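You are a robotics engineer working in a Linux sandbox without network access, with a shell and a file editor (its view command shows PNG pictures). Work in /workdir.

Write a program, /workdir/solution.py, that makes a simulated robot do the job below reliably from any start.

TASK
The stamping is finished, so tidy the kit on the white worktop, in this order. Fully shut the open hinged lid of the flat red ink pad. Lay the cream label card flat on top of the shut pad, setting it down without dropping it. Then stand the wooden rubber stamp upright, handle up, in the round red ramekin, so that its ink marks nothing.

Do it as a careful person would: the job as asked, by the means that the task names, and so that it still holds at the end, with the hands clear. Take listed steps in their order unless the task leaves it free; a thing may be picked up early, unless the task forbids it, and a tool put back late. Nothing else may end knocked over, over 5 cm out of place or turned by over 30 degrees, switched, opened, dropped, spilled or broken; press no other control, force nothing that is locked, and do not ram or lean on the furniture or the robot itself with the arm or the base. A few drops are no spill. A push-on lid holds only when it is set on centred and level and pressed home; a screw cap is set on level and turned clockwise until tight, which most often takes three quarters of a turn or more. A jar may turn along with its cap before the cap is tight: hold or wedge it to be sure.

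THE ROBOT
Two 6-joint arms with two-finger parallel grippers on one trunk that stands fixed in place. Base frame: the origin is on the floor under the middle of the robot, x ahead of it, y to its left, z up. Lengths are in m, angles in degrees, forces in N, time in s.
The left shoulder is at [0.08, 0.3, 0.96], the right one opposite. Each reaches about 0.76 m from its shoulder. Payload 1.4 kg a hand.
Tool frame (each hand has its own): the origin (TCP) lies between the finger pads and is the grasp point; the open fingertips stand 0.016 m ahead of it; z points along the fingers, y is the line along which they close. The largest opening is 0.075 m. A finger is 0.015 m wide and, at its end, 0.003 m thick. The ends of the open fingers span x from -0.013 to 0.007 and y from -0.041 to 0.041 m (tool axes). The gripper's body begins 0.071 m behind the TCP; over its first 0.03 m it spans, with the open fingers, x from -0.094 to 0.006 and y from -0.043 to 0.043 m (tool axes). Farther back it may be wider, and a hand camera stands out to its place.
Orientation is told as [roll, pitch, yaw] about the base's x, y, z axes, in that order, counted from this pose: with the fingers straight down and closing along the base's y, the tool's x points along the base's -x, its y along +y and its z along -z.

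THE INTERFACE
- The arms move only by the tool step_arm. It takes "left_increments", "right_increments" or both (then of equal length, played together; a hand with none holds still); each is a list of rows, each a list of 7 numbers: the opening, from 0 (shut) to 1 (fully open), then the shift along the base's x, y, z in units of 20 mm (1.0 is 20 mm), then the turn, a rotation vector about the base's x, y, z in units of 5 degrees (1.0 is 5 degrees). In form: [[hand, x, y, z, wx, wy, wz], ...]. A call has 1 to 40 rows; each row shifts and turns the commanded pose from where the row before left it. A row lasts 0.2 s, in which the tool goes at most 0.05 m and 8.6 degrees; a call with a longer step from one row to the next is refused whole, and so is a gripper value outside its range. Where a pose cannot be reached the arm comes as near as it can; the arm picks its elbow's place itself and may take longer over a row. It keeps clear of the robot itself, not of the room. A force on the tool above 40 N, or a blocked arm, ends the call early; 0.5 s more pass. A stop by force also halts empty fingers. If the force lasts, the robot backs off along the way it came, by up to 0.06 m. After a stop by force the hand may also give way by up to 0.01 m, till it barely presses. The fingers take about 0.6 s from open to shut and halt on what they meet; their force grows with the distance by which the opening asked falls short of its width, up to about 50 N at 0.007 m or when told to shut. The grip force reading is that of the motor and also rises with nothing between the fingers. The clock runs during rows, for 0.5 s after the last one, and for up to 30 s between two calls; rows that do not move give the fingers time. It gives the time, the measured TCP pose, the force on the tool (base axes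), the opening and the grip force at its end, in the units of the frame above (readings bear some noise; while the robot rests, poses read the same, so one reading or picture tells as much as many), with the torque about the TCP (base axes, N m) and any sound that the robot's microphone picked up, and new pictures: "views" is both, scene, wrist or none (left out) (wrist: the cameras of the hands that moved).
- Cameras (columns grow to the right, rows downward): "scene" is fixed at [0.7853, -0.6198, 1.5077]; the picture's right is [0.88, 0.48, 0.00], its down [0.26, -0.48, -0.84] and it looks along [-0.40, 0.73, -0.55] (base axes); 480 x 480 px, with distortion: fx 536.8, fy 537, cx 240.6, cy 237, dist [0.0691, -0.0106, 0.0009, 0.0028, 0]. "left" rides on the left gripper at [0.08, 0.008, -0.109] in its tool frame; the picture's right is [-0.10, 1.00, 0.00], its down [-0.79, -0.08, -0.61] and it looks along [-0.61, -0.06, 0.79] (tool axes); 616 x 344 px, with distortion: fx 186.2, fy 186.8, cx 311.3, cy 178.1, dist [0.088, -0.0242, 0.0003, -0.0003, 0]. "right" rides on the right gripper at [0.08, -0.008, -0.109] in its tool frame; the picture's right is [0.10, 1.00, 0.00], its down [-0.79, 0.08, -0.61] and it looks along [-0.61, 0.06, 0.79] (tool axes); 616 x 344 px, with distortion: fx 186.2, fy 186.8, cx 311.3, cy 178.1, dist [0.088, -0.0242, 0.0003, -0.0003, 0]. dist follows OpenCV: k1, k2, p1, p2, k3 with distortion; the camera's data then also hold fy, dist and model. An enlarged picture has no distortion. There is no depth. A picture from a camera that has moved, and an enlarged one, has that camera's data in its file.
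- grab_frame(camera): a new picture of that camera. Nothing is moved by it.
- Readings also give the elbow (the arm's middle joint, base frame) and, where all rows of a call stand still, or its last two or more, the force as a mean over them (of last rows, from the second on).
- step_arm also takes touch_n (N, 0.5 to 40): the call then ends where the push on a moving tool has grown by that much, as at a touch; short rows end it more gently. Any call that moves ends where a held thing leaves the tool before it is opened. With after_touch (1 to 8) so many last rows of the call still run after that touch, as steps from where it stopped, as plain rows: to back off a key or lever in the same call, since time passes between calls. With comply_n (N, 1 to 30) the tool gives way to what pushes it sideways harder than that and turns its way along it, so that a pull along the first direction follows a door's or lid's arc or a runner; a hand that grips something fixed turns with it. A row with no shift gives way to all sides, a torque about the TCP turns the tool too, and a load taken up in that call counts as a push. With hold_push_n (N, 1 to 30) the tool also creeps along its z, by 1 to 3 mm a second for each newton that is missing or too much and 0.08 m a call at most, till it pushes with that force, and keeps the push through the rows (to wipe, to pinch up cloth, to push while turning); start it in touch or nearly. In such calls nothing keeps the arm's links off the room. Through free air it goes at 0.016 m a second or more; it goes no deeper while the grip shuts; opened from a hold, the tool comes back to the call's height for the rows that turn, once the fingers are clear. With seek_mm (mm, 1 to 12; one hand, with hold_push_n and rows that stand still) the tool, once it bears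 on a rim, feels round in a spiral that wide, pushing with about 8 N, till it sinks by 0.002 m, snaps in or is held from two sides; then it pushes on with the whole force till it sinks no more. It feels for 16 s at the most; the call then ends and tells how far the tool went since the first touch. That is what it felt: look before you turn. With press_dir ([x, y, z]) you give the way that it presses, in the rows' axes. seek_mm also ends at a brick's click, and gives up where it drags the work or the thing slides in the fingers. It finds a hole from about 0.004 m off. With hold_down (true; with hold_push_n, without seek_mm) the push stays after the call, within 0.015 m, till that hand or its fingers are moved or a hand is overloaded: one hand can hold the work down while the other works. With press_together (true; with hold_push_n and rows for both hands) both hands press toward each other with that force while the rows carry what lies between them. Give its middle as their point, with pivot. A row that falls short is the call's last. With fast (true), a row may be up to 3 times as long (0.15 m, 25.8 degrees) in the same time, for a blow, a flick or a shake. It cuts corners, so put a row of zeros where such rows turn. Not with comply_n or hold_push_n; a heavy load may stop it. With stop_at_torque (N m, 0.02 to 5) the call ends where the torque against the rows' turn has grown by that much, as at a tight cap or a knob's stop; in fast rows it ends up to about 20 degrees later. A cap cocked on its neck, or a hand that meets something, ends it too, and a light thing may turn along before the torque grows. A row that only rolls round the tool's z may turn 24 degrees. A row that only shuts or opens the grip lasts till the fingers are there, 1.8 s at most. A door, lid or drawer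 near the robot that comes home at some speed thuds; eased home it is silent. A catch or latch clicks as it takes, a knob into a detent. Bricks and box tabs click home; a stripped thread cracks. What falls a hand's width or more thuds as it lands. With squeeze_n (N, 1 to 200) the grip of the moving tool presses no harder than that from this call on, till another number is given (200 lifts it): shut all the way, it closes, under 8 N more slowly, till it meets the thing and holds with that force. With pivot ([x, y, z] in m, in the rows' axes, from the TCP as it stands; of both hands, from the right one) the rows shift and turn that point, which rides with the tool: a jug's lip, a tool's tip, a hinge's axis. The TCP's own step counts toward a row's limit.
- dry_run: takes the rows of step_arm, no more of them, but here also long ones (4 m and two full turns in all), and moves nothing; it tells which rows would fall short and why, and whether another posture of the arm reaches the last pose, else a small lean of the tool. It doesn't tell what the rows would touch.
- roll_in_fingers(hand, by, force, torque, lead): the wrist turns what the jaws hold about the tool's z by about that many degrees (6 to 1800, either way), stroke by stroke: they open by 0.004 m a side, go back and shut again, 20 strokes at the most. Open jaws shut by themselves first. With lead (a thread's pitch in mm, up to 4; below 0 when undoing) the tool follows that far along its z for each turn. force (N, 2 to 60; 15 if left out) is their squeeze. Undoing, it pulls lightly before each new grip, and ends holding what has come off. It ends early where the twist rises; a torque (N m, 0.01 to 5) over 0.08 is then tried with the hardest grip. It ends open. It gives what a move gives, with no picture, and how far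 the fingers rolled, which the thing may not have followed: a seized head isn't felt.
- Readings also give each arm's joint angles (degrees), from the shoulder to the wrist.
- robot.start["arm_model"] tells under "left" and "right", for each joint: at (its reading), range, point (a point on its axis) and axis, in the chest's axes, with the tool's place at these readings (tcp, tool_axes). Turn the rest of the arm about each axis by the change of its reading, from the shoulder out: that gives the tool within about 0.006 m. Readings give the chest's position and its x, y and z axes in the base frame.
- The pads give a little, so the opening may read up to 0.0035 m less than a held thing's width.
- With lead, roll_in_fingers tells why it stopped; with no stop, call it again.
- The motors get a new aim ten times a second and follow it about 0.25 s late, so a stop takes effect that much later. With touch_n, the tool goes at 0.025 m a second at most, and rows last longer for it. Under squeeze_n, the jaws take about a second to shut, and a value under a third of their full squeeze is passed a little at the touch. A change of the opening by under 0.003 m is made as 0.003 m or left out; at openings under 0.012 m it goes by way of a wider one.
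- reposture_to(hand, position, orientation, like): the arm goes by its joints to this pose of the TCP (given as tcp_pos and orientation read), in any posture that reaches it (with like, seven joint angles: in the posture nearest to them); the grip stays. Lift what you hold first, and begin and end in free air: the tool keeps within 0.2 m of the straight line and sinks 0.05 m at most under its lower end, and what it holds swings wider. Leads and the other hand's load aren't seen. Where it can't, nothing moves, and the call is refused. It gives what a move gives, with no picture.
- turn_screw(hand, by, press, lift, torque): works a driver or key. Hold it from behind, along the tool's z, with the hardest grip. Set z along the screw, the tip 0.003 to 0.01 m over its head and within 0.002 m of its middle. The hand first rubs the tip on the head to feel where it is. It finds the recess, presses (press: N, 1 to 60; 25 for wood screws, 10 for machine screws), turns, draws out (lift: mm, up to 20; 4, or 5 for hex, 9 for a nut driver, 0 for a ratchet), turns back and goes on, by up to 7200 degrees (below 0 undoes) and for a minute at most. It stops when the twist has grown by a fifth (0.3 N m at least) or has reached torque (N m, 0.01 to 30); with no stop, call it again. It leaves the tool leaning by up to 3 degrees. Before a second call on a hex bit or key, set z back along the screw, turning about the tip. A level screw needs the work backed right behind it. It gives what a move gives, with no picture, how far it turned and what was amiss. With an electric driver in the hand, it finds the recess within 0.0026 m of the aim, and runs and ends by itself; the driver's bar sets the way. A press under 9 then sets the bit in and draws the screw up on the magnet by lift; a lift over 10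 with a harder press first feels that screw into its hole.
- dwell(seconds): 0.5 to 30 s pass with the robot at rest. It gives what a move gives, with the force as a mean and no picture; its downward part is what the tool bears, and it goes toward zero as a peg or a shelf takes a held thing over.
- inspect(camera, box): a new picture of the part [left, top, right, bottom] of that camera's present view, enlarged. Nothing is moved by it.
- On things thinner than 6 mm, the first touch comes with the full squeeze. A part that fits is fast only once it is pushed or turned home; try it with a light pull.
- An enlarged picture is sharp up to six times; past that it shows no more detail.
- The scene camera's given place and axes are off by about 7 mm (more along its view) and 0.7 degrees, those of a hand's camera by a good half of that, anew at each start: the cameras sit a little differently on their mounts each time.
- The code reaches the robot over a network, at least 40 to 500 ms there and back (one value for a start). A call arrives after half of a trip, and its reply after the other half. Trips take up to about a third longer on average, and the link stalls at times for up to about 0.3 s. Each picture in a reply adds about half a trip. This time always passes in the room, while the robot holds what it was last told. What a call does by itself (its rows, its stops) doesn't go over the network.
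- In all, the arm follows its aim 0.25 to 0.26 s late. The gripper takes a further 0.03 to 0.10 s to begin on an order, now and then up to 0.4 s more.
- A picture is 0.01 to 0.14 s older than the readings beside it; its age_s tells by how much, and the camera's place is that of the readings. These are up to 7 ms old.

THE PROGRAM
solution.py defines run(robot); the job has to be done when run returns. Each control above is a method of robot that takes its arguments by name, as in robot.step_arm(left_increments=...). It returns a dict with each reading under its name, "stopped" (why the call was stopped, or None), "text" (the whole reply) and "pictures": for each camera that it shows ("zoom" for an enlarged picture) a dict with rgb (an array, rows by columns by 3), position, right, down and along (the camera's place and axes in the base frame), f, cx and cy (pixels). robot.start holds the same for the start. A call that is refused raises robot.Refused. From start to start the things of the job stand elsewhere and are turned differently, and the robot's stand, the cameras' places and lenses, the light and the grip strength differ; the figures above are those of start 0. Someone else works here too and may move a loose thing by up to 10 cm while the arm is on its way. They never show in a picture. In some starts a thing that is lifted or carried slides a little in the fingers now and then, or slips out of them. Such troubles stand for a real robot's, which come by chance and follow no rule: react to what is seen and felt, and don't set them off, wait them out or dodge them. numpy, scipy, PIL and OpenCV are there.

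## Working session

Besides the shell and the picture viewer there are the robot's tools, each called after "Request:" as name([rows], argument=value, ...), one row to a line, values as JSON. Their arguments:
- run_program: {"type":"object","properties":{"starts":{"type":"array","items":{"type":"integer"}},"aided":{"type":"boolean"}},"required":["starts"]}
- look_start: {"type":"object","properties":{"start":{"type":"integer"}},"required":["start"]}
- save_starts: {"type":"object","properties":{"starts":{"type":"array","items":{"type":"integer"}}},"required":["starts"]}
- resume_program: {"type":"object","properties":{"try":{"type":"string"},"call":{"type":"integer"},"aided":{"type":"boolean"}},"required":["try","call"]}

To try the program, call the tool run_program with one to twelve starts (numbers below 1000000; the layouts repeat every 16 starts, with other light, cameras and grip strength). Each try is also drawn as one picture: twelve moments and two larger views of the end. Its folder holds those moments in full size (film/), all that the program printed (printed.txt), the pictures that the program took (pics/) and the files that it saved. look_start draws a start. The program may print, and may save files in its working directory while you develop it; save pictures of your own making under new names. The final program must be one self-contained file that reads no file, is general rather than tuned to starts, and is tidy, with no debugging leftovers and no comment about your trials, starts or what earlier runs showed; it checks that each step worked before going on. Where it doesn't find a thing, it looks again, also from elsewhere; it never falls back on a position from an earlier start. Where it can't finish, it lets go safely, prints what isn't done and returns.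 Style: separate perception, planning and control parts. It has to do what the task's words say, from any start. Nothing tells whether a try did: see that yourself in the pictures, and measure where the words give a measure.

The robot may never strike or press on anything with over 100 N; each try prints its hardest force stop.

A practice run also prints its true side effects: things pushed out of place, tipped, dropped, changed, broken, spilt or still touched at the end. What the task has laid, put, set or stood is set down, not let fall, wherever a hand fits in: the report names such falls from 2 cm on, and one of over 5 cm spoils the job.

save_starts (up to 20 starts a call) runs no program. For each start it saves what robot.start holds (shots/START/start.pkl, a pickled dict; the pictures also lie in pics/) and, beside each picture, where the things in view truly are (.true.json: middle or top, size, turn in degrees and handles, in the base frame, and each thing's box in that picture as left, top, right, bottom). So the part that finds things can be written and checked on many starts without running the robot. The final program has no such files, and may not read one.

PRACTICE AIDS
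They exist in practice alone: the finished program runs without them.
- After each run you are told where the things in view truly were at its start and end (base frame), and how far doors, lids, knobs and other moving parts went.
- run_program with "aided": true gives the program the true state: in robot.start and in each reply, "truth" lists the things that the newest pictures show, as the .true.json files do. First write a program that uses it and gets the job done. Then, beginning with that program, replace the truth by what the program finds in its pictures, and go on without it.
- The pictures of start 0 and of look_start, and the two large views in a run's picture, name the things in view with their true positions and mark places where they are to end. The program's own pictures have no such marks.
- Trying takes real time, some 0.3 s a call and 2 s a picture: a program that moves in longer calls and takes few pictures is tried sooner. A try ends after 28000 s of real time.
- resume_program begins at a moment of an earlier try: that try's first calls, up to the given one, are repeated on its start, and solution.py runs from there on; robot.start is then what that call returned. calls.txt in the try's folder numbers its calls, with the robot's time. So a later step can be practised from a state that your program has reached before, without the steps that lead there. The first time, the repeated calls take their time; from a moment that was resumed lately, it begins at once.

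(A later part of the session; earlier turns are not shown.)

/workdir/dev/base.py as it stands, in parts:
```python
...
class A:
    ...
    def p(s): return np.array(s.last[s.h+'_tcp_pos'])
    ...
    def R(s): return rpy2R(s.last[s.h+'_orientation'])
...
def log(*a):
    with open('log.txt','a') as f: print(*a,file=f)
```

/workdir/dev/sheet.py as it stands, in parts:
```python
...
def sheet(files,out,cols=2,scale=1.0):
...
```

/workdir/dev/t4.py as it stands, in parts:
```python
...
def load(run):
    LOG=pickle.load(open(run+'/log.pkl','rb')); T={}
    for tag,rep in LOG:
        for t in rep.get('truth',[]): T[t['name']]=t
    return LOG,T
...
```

```bash
cd /workdir; ls; ls dev runs; wc -l dev/*.py solution.py
```

```text
dev
pics
runs
shots
solution.py
start0
dev:
G.json
base.py
core0.py
kin.py
kin2.py
sheet.py
t1.py
t2.py
t3.py
t4.py
t5.py
t6.py

runs:
002_start0
003_start0
006_start1
006_start11
006_start13
006_start6
007_start1
008_start17
008_start3
008_start33
   39 dev/base.py
   76 dev/core0.py
   28 dev/kin.py
   44 dev/kin2.py
   13 dev/sheet.py
   17 dev/t1.py
    7 dev/t2.py
   13 dev/t3.py
   86 dev/t4.py
   16 dev/t5.py
   27 dev/t6.py
  107 solution.py
  473 total
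```

```bash
cd /workdir; cat dev/base.py dev/kin2.py dev/core0.py dev/t4.py
```

```text
import numpy as np, pickle, json, time
from scipy.spatial.transform import Rotation as Rot
R0=np.diag([-1.,1.,-1.])
def rpy2R(o): return Rot.from_euler('xyz',o,degrees=True).as_matrix()@R0
def R2rpy(R): return Rot.from_matrix(R@R0.T).as_euler('xyz',degrees=True)
class A:
    def __init__(s,robot,hand):
        s.r=robot; s.h=hand; s.last=robot.start; s.open=s.last[hand+'_grip_width']/0.075 if s.last[hand+'_grip_width']>0.003 else 0
        s.open=min(1,s.open)
        s.cp=s.p.copy(); s.cR=s.R.copy()
    @property
    def p(s): return np.array(s.last[s.h+'_tcp_pos'])
    @property
    def R(s): return rpy2R(s.last[s.h+'_orientation'])
    def go(s,p=None,R=None,op=None,step=0.03,astep=7,still=0,**kw):
        p=s.cp if p is None else np.array(p,float); R=s.cR if R is None else R
        if op is not None: s.open=op
        d=p-s.cp; w=Rot.from_matrix(R@s.cR.T).as_rotvec(degrees=True)
        n=int(max(1,np.ceil(np.linalg.norm(d)/step),np.ceil(np.linalg.norm(w)/astep)))
        rows=[[s.open,*(d/n/0.02),*(w/n/5)]]*n+[[s.open,0,0,0,0,0,0]]*still
        rows=[[float(x) for x in r] for r in rows]
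        for i in range(0,len(rows),40):
            s.last=s.r.step_arm(**{s.h+'_increments':rows[i:i+40]},**kw)
        s.cp=p.copy(); s.cR=R.copy()
        L=s.last
        log(s.h,'cmd',p.round(4),R2rpy(R).round(1),'got',s.p,L[s.h+'_orientation'],'F',L[s.h+'_contact_force'],'w',L[s.h+'_grip_width'],'q',L[s.h+'_joint angles'],L['stopped'])
        return L
LOG=[]
def keep(tag,rep):
    LOG.append((tag,rep)); pickle.dump(LOG,open('log.pkl','wb'))
def project(pic,P):
    d=np.atleast_2d(P)-pic['position']; z=d@pic['along']
    return np.c_[pic['cx']+pic['f']*(d@pic['right'])/z,pic['cy']+pic['f']*(d@pic['down'])/z]
TR={}
def truth(rep):
    for t in rep.get('truth',[]): TR[t['name']]=t
    return TR
def log(*a):
    with open('log.txt','a') as f: print(*a,file=f)
UP=np.array([0,0,1.])
def unit(v): return np.asarray(v,float)/np.linalg.norm(v)
def tool_R(az,lean,roll=0):
    return Rot.from_euler('ZYZ',[az,-lean,roll],degrees=True).as_matrix()@R0
class Kin:
    def __init__(self, model, chest):
        keep = [0, 1, 3, 4, 5, 6]
        points = np.array(model["point"])[keep] + chest
        axes = np.array(model["axis"])[keep]
        tool = np.array(model["tool_axes"]).T
        wrist = points[4] + axes[4] * ((points[5] - points[4]) @ axes[4])
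        self.base = np.r_[points[0][:2], points[1][2]]
        self.offset = np.linalg.norm(points[1] - self.base)
        self.lengths = np.linalg.norm(np.diff([points[1], points[2], points[3], wrist], axis=0), axis=1)
        tcp=np.array(model["tcp"]) + chest
        self.wrist_in_tool = tool.T @ (wrist - tcp)
        now = self.solve(tcp, tool)[0]
        signs = np.array([np.sign(axes[0][2]), 1, 1, 1, np.sign(-axes[4] @ tool[:, 0]), np.sign(-axes[5] @ tool[:, 2])])
        ends = now[:, None] + signs[:, None] * (np.array(model["range"])[keep] - np.array(model["at"])[keep, None])
        self.low, self.high = ends.min(1), ends.max(1)
        self.now=now; self.signs=signs; self.q0=np.array(model["at"])[keep]
    def solve(self,p,R):
        wrist=p+R@self.wrist_in_tool
        d=wrist-self.base
        az=np.arctan2(d[1],d[0])
        out=np.array([np.cos(az),np.sin(az),0]); side=np.array([-out[1],out[0],0])
        z=R[:,2]
        swing=np.arcsin(np.clip(z@side,-1,1))
        pitch=np.arctan2(z@out,z[2])%(2*np.pi)
        link=out*np.sin(pitch)+UP*np.cos(pitch)
        ax5=np.cross(link,side)
        roll=np.arctan2(-np.cross(-ax5,R[:,0])@z,-ax5@R[:,0])
        a,b,c=self.lengths
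        j4=wrist-c*link
        u,v=(j4-self.base)@out-self.offset,j4[2]-self.base[2]
        cosb=(u*u+v*v-a*a-b*b)/(2*a*b)
        bend=np.arccos(np.clip(cosb,-1,1))
        sh=np.arctan2(u,v)-np.arctan2(b*np.sin(bend),a+b*np.cos(bend))
        elbow=self.base+out*(self.offset+a*np.sin(sh))+UP*a*np.cos(sh)
        return np.degrees([az,sh,bend,pitch-sh-bend,swing,roll]),np.array([elbow,j4,wrist])
    def margin(self,p,R):
        g,_=self.solve(p,R)
        return min((g-self.low).min(),(self.high-g).min(),g[2]-15)
    def q(self,p,R): return self.q0+self.signs*(self.solve(p,R)[0]-self.now)
import numpy as np, cv2
def rotation(v):
    return cv2.Rodrigues(np.radians(np.asarray(v,float)))[0]
def frame(R=np.eye(3),p=(0,0,0)):
    T=np.eye(4); T[:3,:3]=R; T[:3,3]=p; return T
def apply(T,P): return P@T[:3,:3].T+T[:3,3]
def inv(T): return frame(T[:3,:3].T,-T[:3,:3].T@T[:3,3])
def ring(r,z,n=40):
    a=np.linspace(0,2*np.pi,n,endpoint=False); return np.c_[r*np.cos(a),r*np.sin(a),np.full(n,z)]
def lathe(*prof,n=40): return np.vstack([ring(r,z,n) for r,z in prof])
def box(lo,hi,bevel=0.0):
    s=np.array([[i,j,k] for i in(-1,1) for j in(-1,1) for k in(-1,1)],float)
    mid,half=(np.array(lo)+hi)/2,(np.array(hi)-lo)/2
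    if not bevel: return mid+s*half
    dirs=np.array([[1,0,0],[0,1,0],[0,0,1],[1,1,0],[1,0,1],[0,1,1],[1,1,1]],float); dirs/=np.linalg.norm(dirs,axis=1)[:,None]
    return np.vstack([mid+s*(half-bevel+bevel*d) for d in dirs])
def ramp(v,lo,hi): return np.clip((v-lo)/(hi-lo),0,1)
class View:
    def __init__(s,pic,table_pts=None):
        s.f=np.array([pic['f'],pic.get('fy',pic['f'])]); s.c=np.array([pic['cx'],pic['cy']])
        rgb=pic['rgb']; s.valid=np.ones(rgb.shape[:2],np.uint8)
        if 'dist' in pic:
            K=np.array([[s.f[0],0,s.c[0]],[0,s.f[1],s.c[1]],[0,0,1]])
            h,w=rgb.shape[:2]
            mx,my=cv2.initUndistortRectifyMap(K,np.array(pic['dist']),None,K,(w,h),cv2.CV_32FC1)
            rgb=cv2.remap(rgb,mx,my,cv2.INTER_CUBIC); s.valid=((mx>=1)&(mx<w-2)&(my>=1)&(my<h-2)).astype(np.uint8)
        s.rgb=rgb
        R=np.c_[pic['right'],pic['down'],pic['along']]; u,_,v=np.linalg.svd(R)
        s.given=frame(u@v,pic['position'])
        g=np.mgrid[0.4:0.7:0.01,-0.05:0.35:0.01].reshape(2,-1).T
        P=apply(inv(s.given),np.c_[g,np.full(len(g),0.91)]); P=P[P[:,2]>0.03]
        px=s.project(P).round().astype(int); h,w=rgb.shape[:2]
        px=px[(px>=0).all(1)&(px[:,0]<w)&(px[:,1]<h)]
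        col=rgb[px[:,1],px[:,0]].astype(float) if len(px)>20 else rgb.reshape(-1,3)[::37].astype(float)
        col=col[col.min(1)>=np.percentile(col.min(1),50)]
        s.white=np.median(col,0)
        im=cv2.GaussianBlur(rgb.astype(np.float32),(0,0),0.6)/s.white.astype(np.float32)
        R,G,B=cv2.split(im); s.im=im
        s.chroma=np.dstack([R-G,G-B])
        red=np.log((R+.04)/(G+.04)); yel=np.log((G+.04)/(B+.04))
        s.m={'red':ramp(red,0.25,0.6)*ramp(yel,-0.22,-0.12)*ramp(yel-0.35*red,0.15,0.05)*ramp(R,0.1,0.18),
             'wood':ramp(red,0.1,0.22)*ramp(red,0.8,0.6)*ramp(yel,0.15,0.3)*ramp(R,0.15,0.25),
             'cream':ramp(yel,0.02,0.10)*ramp(yel,0.34,0.24)*ramp(red,0.22,0.14)*ramp(G,0.35,0.5)}
        s.hidden=(((im.max(2)<0.4)&(red<0.3))|(s.valid==0)).astype(np.float32)
    def project(s,P): return P[:,:2]/P[:,2:]*s.f+s.c
def sample(im,pts,border=0):
    return cv2.remap(im,pts[...,0].astype(np.float32),pts[...,1].astype(np.float32),cv2.INTER_LINEAR,borderMode=cv2.BORDER_CONSTANT,borderValue=border)
def outline(view,T,verts,spacing=4):
    P=apply(T,verts)
    if P[:,2].min()<0.02: return None
    px=view.project(P); idx=cv2.convexHull(px.astype(np.float32),returnPoints=False)[:,0]
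    a,b=px[idx],px[np.roll(idx,-1)]; e=b-a; ln=np.linalg.norm(e,axis=1)+1e-9
    n=np.c_[e[:,1],-e[:,0]]/ln[:,None]
    cum=np.r_[0,np.cumsum(ln)]; cnt=int(np.clip(cum[-1]/spacing,8,90)); t=(np.arange(cnt)+.5)*cum[-1]/cnt
    k=np.searchsorted(cum,t)-1; w=((t-cum[k])/ln[k])[:,None]
    X=verts[idx[k]]*(1-w)+verts[np.roll(idx,-1)[k]]*w
    return X,view.project(apply(T,X)),n[k],(a,n)
def inside(px,hull,grow=0):
    a,n=hull; return (px@n.T-(a*n).sum(1)).max(1)<grow
def search(view,colour,px,n,reach):
    w=3; t=np.arange(-reach-w,reach+w+1)
    line=px[:,None]+t[None,:,None]*n[:,None]
    m=sample(view.m[colour],line); hid=sample(view.hidden,line,1)
    k=np.r_[np.ones(w),0,-np.ones(w)]/w
    win=lambda a:np.lib.stride_tricks.sliding_window_view(a,2*w+1,axis=1)
    resp=win(m)@k*(win(hid).max(2)<0.5)
    best=(resp*(1-0.4*(t[w:-w]/reach)**2)).argmax(1); ok=resp[np.arange(len(px)),best]>0.35
    t0=t[w:-w][best].astype(float)
    for _ in range(2):
        tt=np.linspace(-3,3,13); tan=n[:,::-1]*[1,-1]
        line=px[:,None]+(t0[:,None]+tt)[...,None]*n[:,None]
        c=sum(sample(view.chroma,line+j*tan[:,None]) for j in(-1,0,1))
        ci,co=c[:,:2].mean(1),c[:,-2:].mean(1); d=ci-co
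        a=np.clip(((c-co[:,None])*d[:,None]).sum(2)/((d*d).sum(1)+1e-9)[:,None],0,1)
        t0=t0+np.clip(np.trapezoid(a,tt,axis=1)-3,-1.5,1.5)
    return t0,ok
exec(open('dev/core0.py').read())
import pickle,sys,json
from scipy.optimize import least_squares
sys.path.insert(0,'dev'); from sheet import sheet
G=dict(trayh=0.009,lid0=0.0,lid1=0.011,hy=0.0355,hz=0.009,lidx=0.055,lidy0=0.002,lidy1=-0.073,rt=0.0445,rb=0.042,rh=0.046,rm=0.0415,rband=0.038,bz0=0.003,bz1=0.019,ball=0.0145,ballz=0.0635,neck=0.0065,neckz=0.036,nb=0.008,cx=0.0425,cy=0.0275,px=0.055,py=0.0375,sx=0.031,sy=0.016,bt=0.078,sz=0.048,sr=0.0095)
def parts(T,G=G):
    out=[]
    def F(n): t=T[n]; return frame(rotation([0,0,t['yaw']]),[*t['centre'][:2],0.91])
    if 'ink pad' in T:
        out+=[('pad','red',F('ink pad'),box([-G['px'],-G['py'],0],[G['px'],G['py'],G['trayh']],0.002)),('pad','red',F('ink pad'),box([-.051,-.0335,0.005],[.051,.0335,.014])),
         ('pad','red',F('ink pad')@frame(rotation([-T['ink pad lid']['now'],0,0]),[0,G['hy'],G['hz']]),box([-G['lidx'],G['lidy1'],G['lid0']],[G['lidx'],G['lidy0'],G['lid1']],0.002))]
    if 'ramekin' in T: out+=[('ramekin','red',F('ramekin'),lathe((G['rb']-.002,0),(G['rb'],0.003),(G['rt'],G['rband']),(G['rt'],G['rh']-.0015),(G['rt']-.0015,G['rh'])))]
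    if 'rubber stamp' in T:
        a=np.radians([0,25,50,75])
        out+=[('stamp','wood',F('rubber stamp'),box([-G['sx'],-G['sy'],G['bz0']],[G['sx'],G['sy'],G['bz1']],0.003)),('stamp','wood',F('rubber stamp'),lathe((G['nb'],0.018),(G['neck'],G['neckz']),n=16)),
          ('stamp','wood',F('rubber stamp'),lathe((G['neck'],G['neckz']),(G['sr'],G['sz']),n=16)),
          ('stamp','wood',F('rubber stamp'),lathe((G['sr'],G['sz']),(G['ball']*.94,G['ballz']-.005),*zip(G['ball']*np.cos(a),G['ballz']+(G['bt']-G['ballz'])*np.sin(a)),n=20))]
    if 'label card' in T: out+=[('card','cream',F('label card'),box([-G['cx'],-G['cy'],0],[G['cx'],G['cy'],.001]))]
    return out
def measure(view,C,ps,reach):
    Ci=inv(C); O=[outline(view,Ci@p[2],p[3]) for p in ps]; M=[]
    dist=[np.linalg.norm(p[2][:3,3]-C[:3,3]) for p in ps]
    for i,(p,o) in enumerate(zip(ps,O)):
        if o is None: continue
        X,px,n,h=o; keep=np.ones(len(X),bool)
        for j,(q,oo) in enumerate(zip(ps,O)):
            if j!=i and oo is not None and (q[1]==p[1] or (dist[j]<dist[i] and q[0]!='card') or p[0]=='card'): keep&=~inside(px+2*n,oo[3],0)
        t,ok=search(view,p[1],px,n,reach); ok&=keep
        M.append((i,X[ok],px[ok]+t[ok,None]*n[ok],n[ok],px[keep]))
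    return M
def cam(view,x): return view.given@frame(rotation(x[:3]),x[3:]/1000)
def fit(view,ps,x=None,reaches=(25,25,15,8,4,3),sig=(4,20)):
    x=np.zeros(6) if x is None else x
    for reach in reaches:
        M=measure(view,cam(view,x),ps,reach)
        def res(x):
            Ci=inv(cam(view,x))
            return np.r_[np.concatenate([((view.project(apply(Ci@ps[i][2],X))-q)*n).sum(1) for i,X,q,n,_ in M]+[[]])/(0.3+reach/8),x[:3]/sig[0],x[3:]/sig[1]]
        r=least_squares(res,x,loss='cauchy',max_nfev=8); x=r.x
    return x,M,r
def draw(view,C,ps,M,scale=2):
    im=cv2.resize(view.rgb[...,::-1],None,fx=scale,fy=scale,interpolation=cv2.INTER_CUBIC); S=lambda p:((p+.5)*scale-.5)
    for p in ps:
        o=outline(view,inv(C)@p[2],p[3])
        if o: cv2.polylines(im,[(S(o[3][0])*16).astype(np.int32)],True,(0,255,0),1,cv2.LINE_AA,4)
    for _,X,q,n,_ in M:
        for u in S(q): cv2.circle(im,(int(u[0]*16),int(u[1]*16)),20,(255,0,0),-1,cv2.LINE_AA,4)
    return im
def load(run):
    LOG=pickle.load(open(run+'/log.pkl','rb')); T={}
    for tag,rep in LOG:
        for t in rep.get('truth',[]): T[t['name']]=t
    return LOG,T
if __name__=='__main__':
    D=[]
    for s in [1,6,11,13]:
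        LOG,T=load(f'runs/006_start{s}'); ps=parts(T)
        v0=View(LOG[1][1]['pictures']['scene']); x0,M,r=fit(v0,ps,sig=(0.7,7)); print(s,x0.round(2))
        for tag,rep in LOG:
            if tag.startswith('zoom'):
                v=View(rep['pictures']['zoom']); n={'ink pad':'pad','label card':'card','rubber stamp':'stamp','ramekin':'ramekin'}[tag[5:]]
                x,M,r=fit(v,ps,x0.copy(),(10,6,4),(0.7,7)); D.append((s,T,v,x,n))
    # geometry
    keys=[k for k in G if k not in('cx','cy','hy','hz')]
    g0=np.array([G[k] for k in keys])*1000
    for it in range(2):
        Ms=[]
        for s,T,v,x,n in D:
            ps=parts(T); Ms.append([m for m in measure(v,cam(v,x),ps,5) if ps[m[0]][0]==n])
        def res(z):
            g=dict(G); g.update(zip(keys,z[:len(keys)]/1000)); out=[(z[:len(keys)]-g0)/3]
            for k,((s,T,v,x,n),M) in enumerate(zip(D,Ms)):
                e=z[len(keys)+4*k:][:4]; ps=parts({a:T[a] for a in T},g)
                Ci=inv(cam(v,x)); c=ps[M[0][0]][2][:3,3]; E=frame(p=c+np.r_[e[:2]/1000,0])@frame(rotation([0,0,e[2]]))@frame(p=-c)
                for i,X,q,nn,_ in M:
                    a,hn=outline(v,Ci@E@ps[i][2],ps[i][3])[3]
                    out.append((q@hn.T-(a*hn).sum(1)).max(1)/0.7)
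                out.append(e/2)
            return np.concatenate(out)
        r=least_squares(res,np.r_[np.array([G[k] for k in keys])*1000,np.zeros(4*len(D))],loss='cauchy',max_nfev=6,diff_step=None,jac=lambda z:np.array([(res(z+0.05*e)-r0)/0.05 for r0 in [res(z)] for e in np.eye(len(z))]).T)
        G.update(zip(keys,r.x[:len(keys)]/1000)); print({k:round(v*1000,1) for k,v in G.items()},np.median(abs(r.fun)))
    ims=[]
    for s,T,v,x,n in D:
        ps=parts(T); pp=[p for p in ps if p[0]==n]; x,M,r=fit(v,pp,x,(4,),(0.7,7)); ims.append(draw(v,cam(v,x),pp,M,1))
    sheet(ims,'pics/a.png',4)
    json.dump(G,open('dev/G.json','w'))
```

View /workdir/start0/pics/000_scene.png

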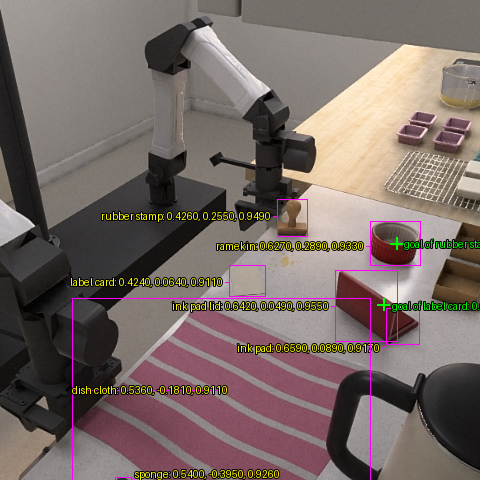

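```bash
cd /workdir; cat solution.py | sed -n 84,110p; ls shots/0 shots/0/pics; python3 - <<'E'
import json,glob
print(open(glob.glob('shots/0/pics/*scene.true.json')[0]).read()[:3500])
E
```

```text
TIP=np.array([0,0,0.016])
def run(robot):
    L=A(robot,'left'); Rr=A(robot,'right')
    keep('start',robot.start); T=truth(robot.start)
    known=set(robot.start)
    L.go([0.28,0.3,1.02]); 
    L.go([0.33,0.25,1.1],tool_R(-15,40),op=0)
    def st():
        truth(L.last); log('    ',T['ink pad lid']['now'],T['ink pad']['centre'],T['ink pad']['yaw'],T['ink pad']['tilt'],{k:v for k,v in L.last.items() if k not in known and 'allow' not in k})
    h=np.array(T['ink pad lid']['pivot']); c=np.array(T['ink pad']['centre']); d=c-h; d[2]=0; d=unit(d)
    az=np.degrees(np.arctan2(c[1]-0.3,c[0]-0.06)); R=tool_R(az,45)
    def pt(a,off=0.0095,r=0.06):
        a=np.radians(a); return h+r*(d*np.cos(a)+UP*np.sin(a))+off*(-d*np.sin(a)+UP*np.cos(a))
    L.go(pt(92,0.035)+UP*0.07-R@TIP,R,views='scene'); st()
    L.go(pt(92,0.035)-R@TIP,R); st()
    for a in [92,80,70,60,50,40,20]:
        L.go(pt(a)-R@TIP,step=0.005); st()
    h=np.array(T['ink pad lid']['pivot']); c=np.array(T['ink pad']['centre']); d=c-h; d[2]=0; d=unit(d)
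    L.go(pt(20,r=0.055)-R@TIP,step=0.01,views='scene'); st()
    L.go(pt(2,r=0.055)-R@TIP,step=0.005); st()
    for k in range(14):
        L.go(L.cp-UP*0.006,step=0.003); st()
        if T['ink pad lid']['now']<0.5: break
    L.go(L.cp+UP*0.1,views='both'); st()
shots/0:
pics
start.pkl

shots/0/pics:
000_left.json
000_left.png
000_left.true.json
000_right.json
000_right.png
000_right.true.json
000_scene.json
000_scene.png
000_scene.true.json
{"time_s": 0.0, "things": [{"name": "ink pad lid", "centre": [0.642, 0.049, 0.955], "moves": "turns", "axis": [0.92, -0.39, 0.0], "pivot": [0.645, 0.056, 0.919], "now": 92.2, "shut_open": [0.0, 180.0], "box": [335, 270, 397, 341]}, {"name": "label card", "centre": [0.424, 0.064, 0.911], "size": [0.085, 0.055, 0.001], "yaw": 127.0, "tilt": 0, "foot_top_z": [0.91, 0.911], "box": [229, 265, 265, 296]}, {"name": "ink pad", "centre": [0.659, 0.089, 0.917], "size": [0.11, 0.075, 0.014], "yaw": 157.0, "tilt": 0, "foot_top_z": [0.91, 0.924], "box": [386, 308, 419, 344]}, {"name": "rubber stamp", "centre": [0.426, 0.255, 0.949], "size": [0.062, 0.032, 0.078], "yaw": -152.0, "tilt": 0, "foot_top_z": [0.91, 0.988], "handles": [[0.426, 0.255, 0.971]], "box": [277, 199, 307, 236]}, {"name": "ramekin", "centre": [0.627, 0.289, 0.933], "size": [0.09, 0.088, 0.046], "yaw": -110.0, "tilt": 0, "foot_top_z": [0.91, 0.956], "box": [370, 221, 420, 265]}, {"name": "sponge", "centre": [0.54, -0.395, 0.926], "corners": [[0.585, -0.425, 0.939], [0.585, -0.365, 0.913], [0.495, -0.365, 0.913], [0.495, -0.425, 0.913]], "top_z": 0.942, "box": [115, 477, 131, 482]}, {"name": "dish cloth", "centre": [0.536, -0.181, 0.911], "corners": [[0.682, -0.333, 0.911], [0.684, -0.031, 0.911], [0.381, -0.022, 0.911], [0.378, -0.325, 0.911]], "top_z": 0.912, "own_corners": [[0.381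, -0.022, 0.911], [0.378, -0.325, 0.911], [0.682, -0.333, 0.911], [0.684, -0.031, 0.911]], "lies_open": 1.0, "box": [72, 298, 370, 482]}, {"name": "top drawer", "centre": [0.624, 0.117, 0.786], "handles": [[0.38, 0.117, 0.805]], "moves": "slides", "axis": [-1.0, 0.0, 0.0], "now": 0.0, "shut_open": [0.0, 0.475]}, {"name": "second drawer", "centre": [0.624, 0.117, 0.641], "handles": [[0.38, 0.117, 0.659]], "moves": "slides", "axis": [-1.0, 0.0, 0.0], "now": 0.0, "shut_open": [0.0, 0.475]}]}
```

```bash
cd /workdir; python3 - <<'E'
import json,glob,pickle
import numpy as np
for s in range(16):
    T={}
    for k in (s,s+16,s+32,s+48):
      for f in glob.glob(f'shots/{k}/pics/*.true.json'):
        d=json.load(open(f)); d=d if isinstance(d,list) else d.get('things',d)
        for t in d: T.setdefault(t['name'],t)
    o=f'{s:2d} '
    for n in ['ink pad','label card','rubber stamp','ramekin']:
        t=T.get(n)
        o+=f"| {n[:5]} "+(f"{t['centre'][0]:.3f} {t['centre'][1]:6.3f} {t['yaw']:6.0f} " if t else '?')
    print(o)
E
```

```text
 0 | ink p 0.659  0.089    157 | label 0.424  0.064    127 | rubbe 0.426  0.255   -152 | ramek 0.627  0.289   -110 
 1 | ink p 0.601  0.060     90 | label 0.497  0.108    -42 | rubbe 0.615  0.262    -77 | ramek 0.512  0.344     -7 
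 2 | ink p 0.418  0.147    108 | label 0.457  0.034     84 | rubbe 0.444  0.368   -107 | ramek 0.566  0.290   -158 
 3 | ink p 0.490  0.116    108 | label 0.541 -0.043     98 | rubbe 0.470  0.358     34 | ramek 0.621  0.325    153 
 4 | ink p 0.638  0.017     83 | label 0.448 -0.020     -3 | rubbe 0.499  0.401    -17 | ramek 0.603  0.348    179 
 5 | ink p 0.526  0.176   -142 | label 0.553  0.048    146 | rubbe 0.630  0.303    116 | ramek 0.480  0.432   -123 
 6 | ink p 0.613  0.106   -109 | label 0.544 -0.044     97 | rubbe 0.495  0.283   -109 | ramek 0.632  0.280    -79 
 7 | ink p 0.544  0.027    -88 | label 0.430  0.076     -2 | rubbe 0.476  0.328    157 | ramek 0.614  0.323     31 
 8 | ink p 0.592  0.337    -13 | label 0.461  0.109    106 | rubbe 0.368  0.494    121 | ramek 0.479  0.487    173 
 9 | ink p 0.526  0.125    174 | label 0.538 -0.025     38 | rubbe 0.414  0.187    179 | ramek 0.467  0.304   -135 
10 | ink p 0.609  0.143     -8 | label 0.437  0.064   -145 | rubbe 0.423  0.186     69 | ramek 0.474  0.387    100 
11 | ink p 0.426  0.114   -106 | label 0.551 -0.039    153 | rubbe 0.423  0.277    176 | ramek 0.631  0.271    -73 
12 | ink p 0.602 -0.041   -160 | label 0.451 -0.013    110 | rubbe 0.470  0.350     -9 | ramek 0.630  0.209   -162 
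13 | ink p 0.422  0.205     -4 | label 0.525  0.096    122 | rubbe 0.445  0.391     54 | ramek 0.570  0.323   -109 
14 | ink p 0.611  0.070    176 | label 0.541 -0.049   -142 | rubbe 0.481  0.311    128 | ramek 0.593  0.222   -136 
15 | ink p 0.573  0.127     51 | label 0.461 -0.052   -100 | rubbe 0.488  0.342   -147 | ramek 0.644  0.288    -29 
```

```bash
cd /workdir; cat > dev/layouts.py <<'E'
import json,glob,pickle
import numpy as np
def layout(s):
    T={}
    for k in (s%16,s%16+16,s%16+32,s%16+48):
      for f in glob.glob(f'/workdir/shots/{k}/pics/*.true.json'):
        d=json.load(open(f))['things']
        for t in d: T.setdefault(t['name'],t)
    return T
if __name__=='__main__':
  import cv2
  ims=[]
  for s in range(16):
    T=layout(s); S=420
    im=np.full((240,330,3),255,np.uint8)
    P=lambda p:(int((0.58-p[1])*S),int((0.78-p[0])*S))
    def rect(t,col,sz=None):
        a=np.radians(t['yaw']); R=np.array([[np.cos(a),-np.sin(a)],[np.sin(a),np.cos(a)]]); sz=np.array(t['size'][:2])/2
        q=[P(R@(sz*k)+t['centre'][:2]) for k in np.array([[1,1],[-1,1],[-1,-1],[1,-1]])]
        cv2.polylines(im,[np.array(q)],True,col,1); return q
    if 'dish cloth' in T: cv2.polylines(im,[np.array([P(c) for c in T['dish cloth']['corners']])],True,(200,100,255),1)
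    q=rect(T['ink pad'],(0,0,255)); cv2.line(im,q[0],q[1],(0,0,0),3)
    rect(T['label card'],(0,160,160)); rect(T['rubber stamp'],(0,80,160)); cv2.circle(im,P(T['ramekin']['centre']),int(.045*S),(0,0,255),1)
    e=T['top drawer']['handles'][0][0] if 'top drawer' in T else 0
    cv2.line(im,P([e,0.6]),P([e,-0.3]),(100,100,100),1)
    cv2.putText(im,f'{s} e={e}',(5,15),0,0.5,(0,0,0)); cv2.rectangle(im,(0,0),(329,239),(0,0,0),1)
    for n,t in T.items():
        if n not in('ink pad','label card','rubber stamp','ramekin','dish cloth','ink pad lid') and 'drawer' not in n: cv2.putText(im,n[:9],P(t['centre']),0,0.35,(255,0,0))
    ims.append(im)
  cv2.imwrite('/workdir/pics/a.png',np.vstack([np.hstack(ims[i*4:i*4+4]) for i in range(4)]))
E
python3 dev/layouts.py
```

```text
(no output)
```

View /workdir/pics/a.png

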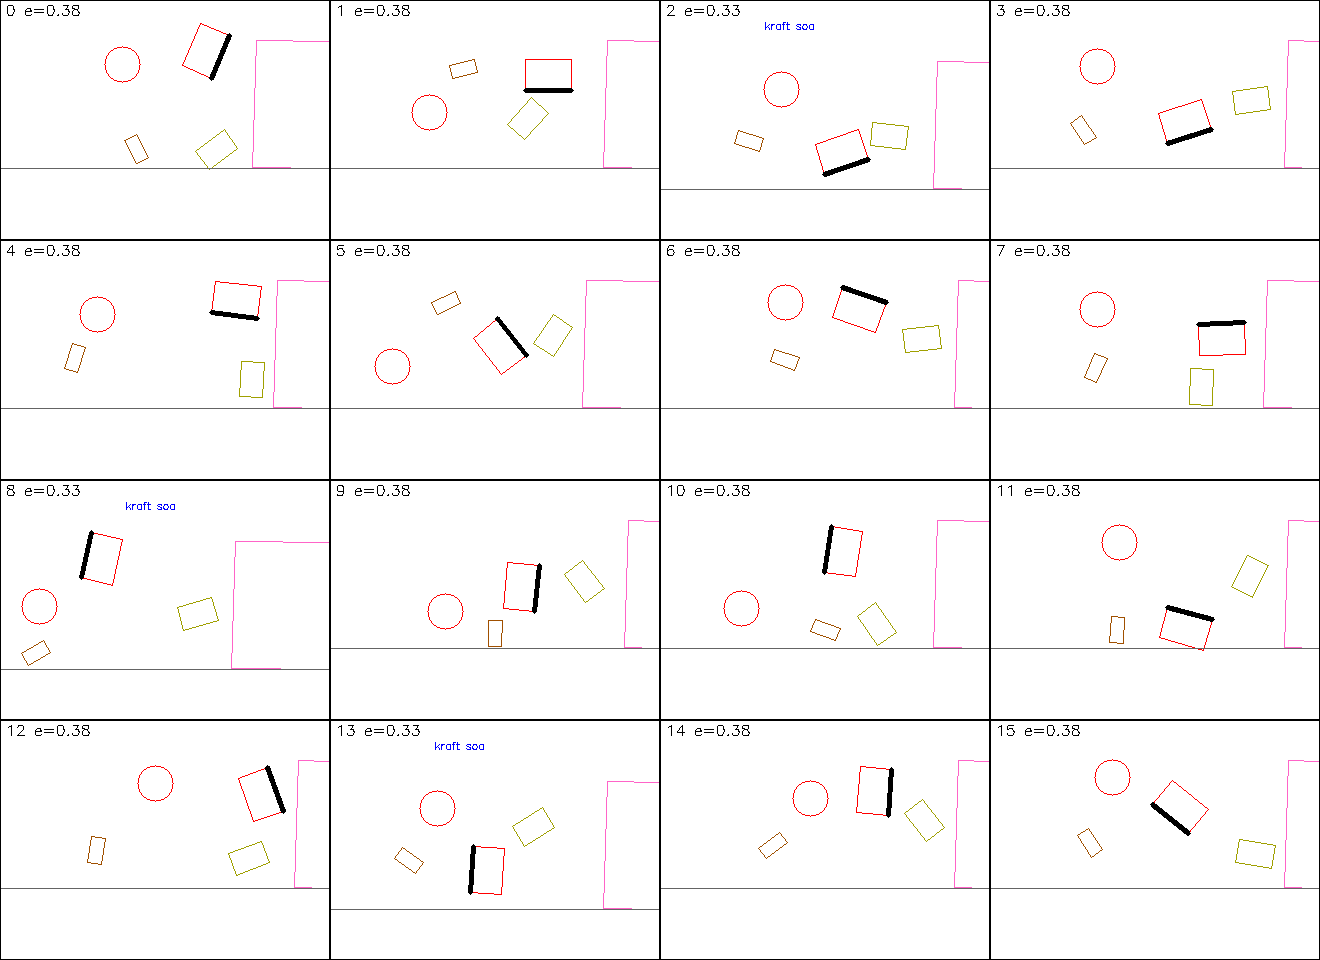

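```bash
cd /workdir; cat dev/sheet.py; python3 - <<'E'
import pickle,cv2,numpy as np
L=pickle.load(open('runs/006_start6/log.pkl','rb'))
for i,(t,r) in enumerate(L): print(i,t,list(r['pictures']),r.get(t+'_tcp_pos'),r.get(t+'_orientation'),r.get(t+'_grip_width'))
ims=[r['pictures'][t]['rgb'][...,::-1] for t,r in L if t in('left','right')]
import sys; sys.path.insert(0,'dev'); from sheet import sheet
sheet([ims[i] for i in (0,2,3,len(ims)-1)],'pics/a.png',2)
print([np.round(pickle.load(open(f'shots/{s}/start.pkl','rb'))['pictures']['scene']['position'],2).tolist() for s in range(32)])
E
```

```text
import sys,cv2,numpy as np
def sheet(files,out,cols=2,scale=1.0):
    ims=[cv2.imread(f) if isinstance(f,str) else f for f in files]
    if scale!=1: ims=[cv2.resize(i,None,fx=scale,fy=scale,interpolation=cv2.INTER_CUBIC if scale>1 else cv2.INTER_AREA) for i in ims]
    h=max(i.shape[0] for i in ims); w=max(i.shape[1] for i in ims)
    rows=(len(ims)+cols-1)//cols
    S=np.zeros((rows*h,cols*w,3),np.uint8)
    for k,i in enumerate(ims):
        S[k//cols*h:k//cols*h+i.shape[0],k%cols*w:k%cols*w+i.shape[1]]=i
        if isinstance(files[k],str): cv2.putText(S,files[k].split('/')[-1][:-4],(k%cols*w+4,k//cols*h+14),0,0.5,(0,255,0),1)
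    cv2.imwrite(out,S)
if __name__=='__main__':
    sheet(sys.argv[4:],sys.argv[1],int(sys.argv[2]),float(sys.argv[3]))
0 start ['scene', 'right', 'left'] None None None
1 scene ['scene'] None None None
2 zoom ink pad ['zoom'] None None None
3 zoom label card ['zoom'] None None None
4 zoom rubber stamp ['zoom'] None None None
5 zoom ramekin ['zoom'] None None None
6 left ['left'] [0.3207, 0.2326, 1.1304] [0.2, -30.2, -14.6] 0.075
7 left ['left'] [0.3193, 0.2983, 1.0823] [0.1, -20.3, 0.1] 0.075
8 left ['left'] [0.397, 0.2515, 1.0774] [0.2, -29.4, -9.7] 0.075
9 left ['left'] [0.4501, 0.2022, 1.0842] [0.0, -40.5, -14.8] 0.075
10 left ['left'] [0.4036, 0.2486, 1.0757] [0.2, -29.3, -10.3] 0.075
11 left ['left'] [0.3638, 0.1515, 1.0625] [-0.2, -25.6, -25.0] 0.075
12 left ['left'] [0.4515, 0.1493, 1.0973] [34.7, -29.6, -79.4] 0.075
13 left ['left'] [0.4519, 0.1013, 1.0978] [49.6, -0.1, -119.6] 0.075
14 left ['left'] [0.383, 0.0515, 1.0537] [80.2, -0.6, -89.8] 0.075
15 left ['left'] [0.4203, 0.2, 1.0787] [0.6, -35.2, -15.5] 0.075
16 left ['left'] [0.4525, 0.2, 1.0964] [-34.3, -29.6, 28.8] 0.075
17 left ['left'] [0.4537, 0.1535, 1.097] [-49.1, -0.1, 55.1] 0.075
18 left ['left'] [0.3833, 0.0516, 1.053] [-80.3, -0.1, 69.8] 0.075
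19 left ['left'] [0.3209, 0.232, 1.1262] [-0.3, -30.1, -14.9] 0.075
20 right ['right'] [0.2504, -0.1119, 1.1287] [0.0, -30.3, 44.4] 0.075
21 right ['right'] [0.3285, -0.0333, 1.0802] [-0.1, -30.0, 45.1] 0.075
22 right ['right'] [0.4164, 0.028, 1.0809] [-0.3, -44.9, 41.1] 0.075
23 right ['right'] [0.3338, -0.028, 1.0786] [-0.1, -29.9, 44.4] 0.075
24 right ['right'] [0.4202, 0.0279, 1.103] [-40.3, -33.2, 97.1] 0.075
25 right ['right'] [0.422, 0.0511, 1.0965] [-54.2, 0.0, 120.2] 0.075
26 right ['right'] [0.3818, 0.0309, 1.0556] [-79.8, -0.3, 90.1] 0.075
27 right ['right'] [0.3797, 0.0322, 1.0485] [-79.8, 0.5, 109.9] 0.075
28 right ['right'] [0.4204, 0.0291, 1.083] [-0.8, -45.4, 41.0] 0.075
29 right ['right'] [0.4208, 0.0518, 1.0974] [44.3, -35.3, -14.3] 0.075
30 right ['right'] [0.4214, 0.0995, 1.1089] [60.5, -0.8, -35.0] 0.075
31 right ['right'] [0.3811, 0.0321, 1.0474] [79.6, -0.6, -64.8] 0.075
32 right ['right'] [0.2508, -0.1114, 1.1311] [0.4, -30.0, 44.6] 0.075
[[0.79, -0.62, 1.51], [0.32, 0.83, 1.99], [0.49, -0.76, 1.61], [0.08, 0.49, 1.71], [0.33, -0.69, 1.5], [0.74, 0.59, 1.77], [0.47, 0.56, 1.73], [-0.17, 0.54, 1.99], [0.54, 0.88, 1.58], [0.42, -0.64, 1.57], [0.71, 0.63, 1.69], [0.64, -0.68, 1.48], [0.1, 0.61, 1.6], [0.65, 0.55, 1.77], [0.05, 0.7, 1.97], [0.6, 0.55, 1.74], [0.22, -0.53, 1.67], [0.26, 0.63, 1.67], [0.53, -0.99, 1.88], [0.1, 0.54, 1.68], [0.14, -0.43, 1.72], [0.83, 0.6, 1.73], [0.7, 0.72, 1.51], [-0.0, 0.44, 1.69], [-0.08, 0.42, 1.82], [0.16, -0.53, 1.65], [0.64, -0.65, 1.52], [0.45, -0.69, 1.51], [-0.09, 0.65, 1.95], [0.7, 0.61, 1.69], [0.46, 0.71, 1.58], [0.51, -0.72, 2.02]]
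```

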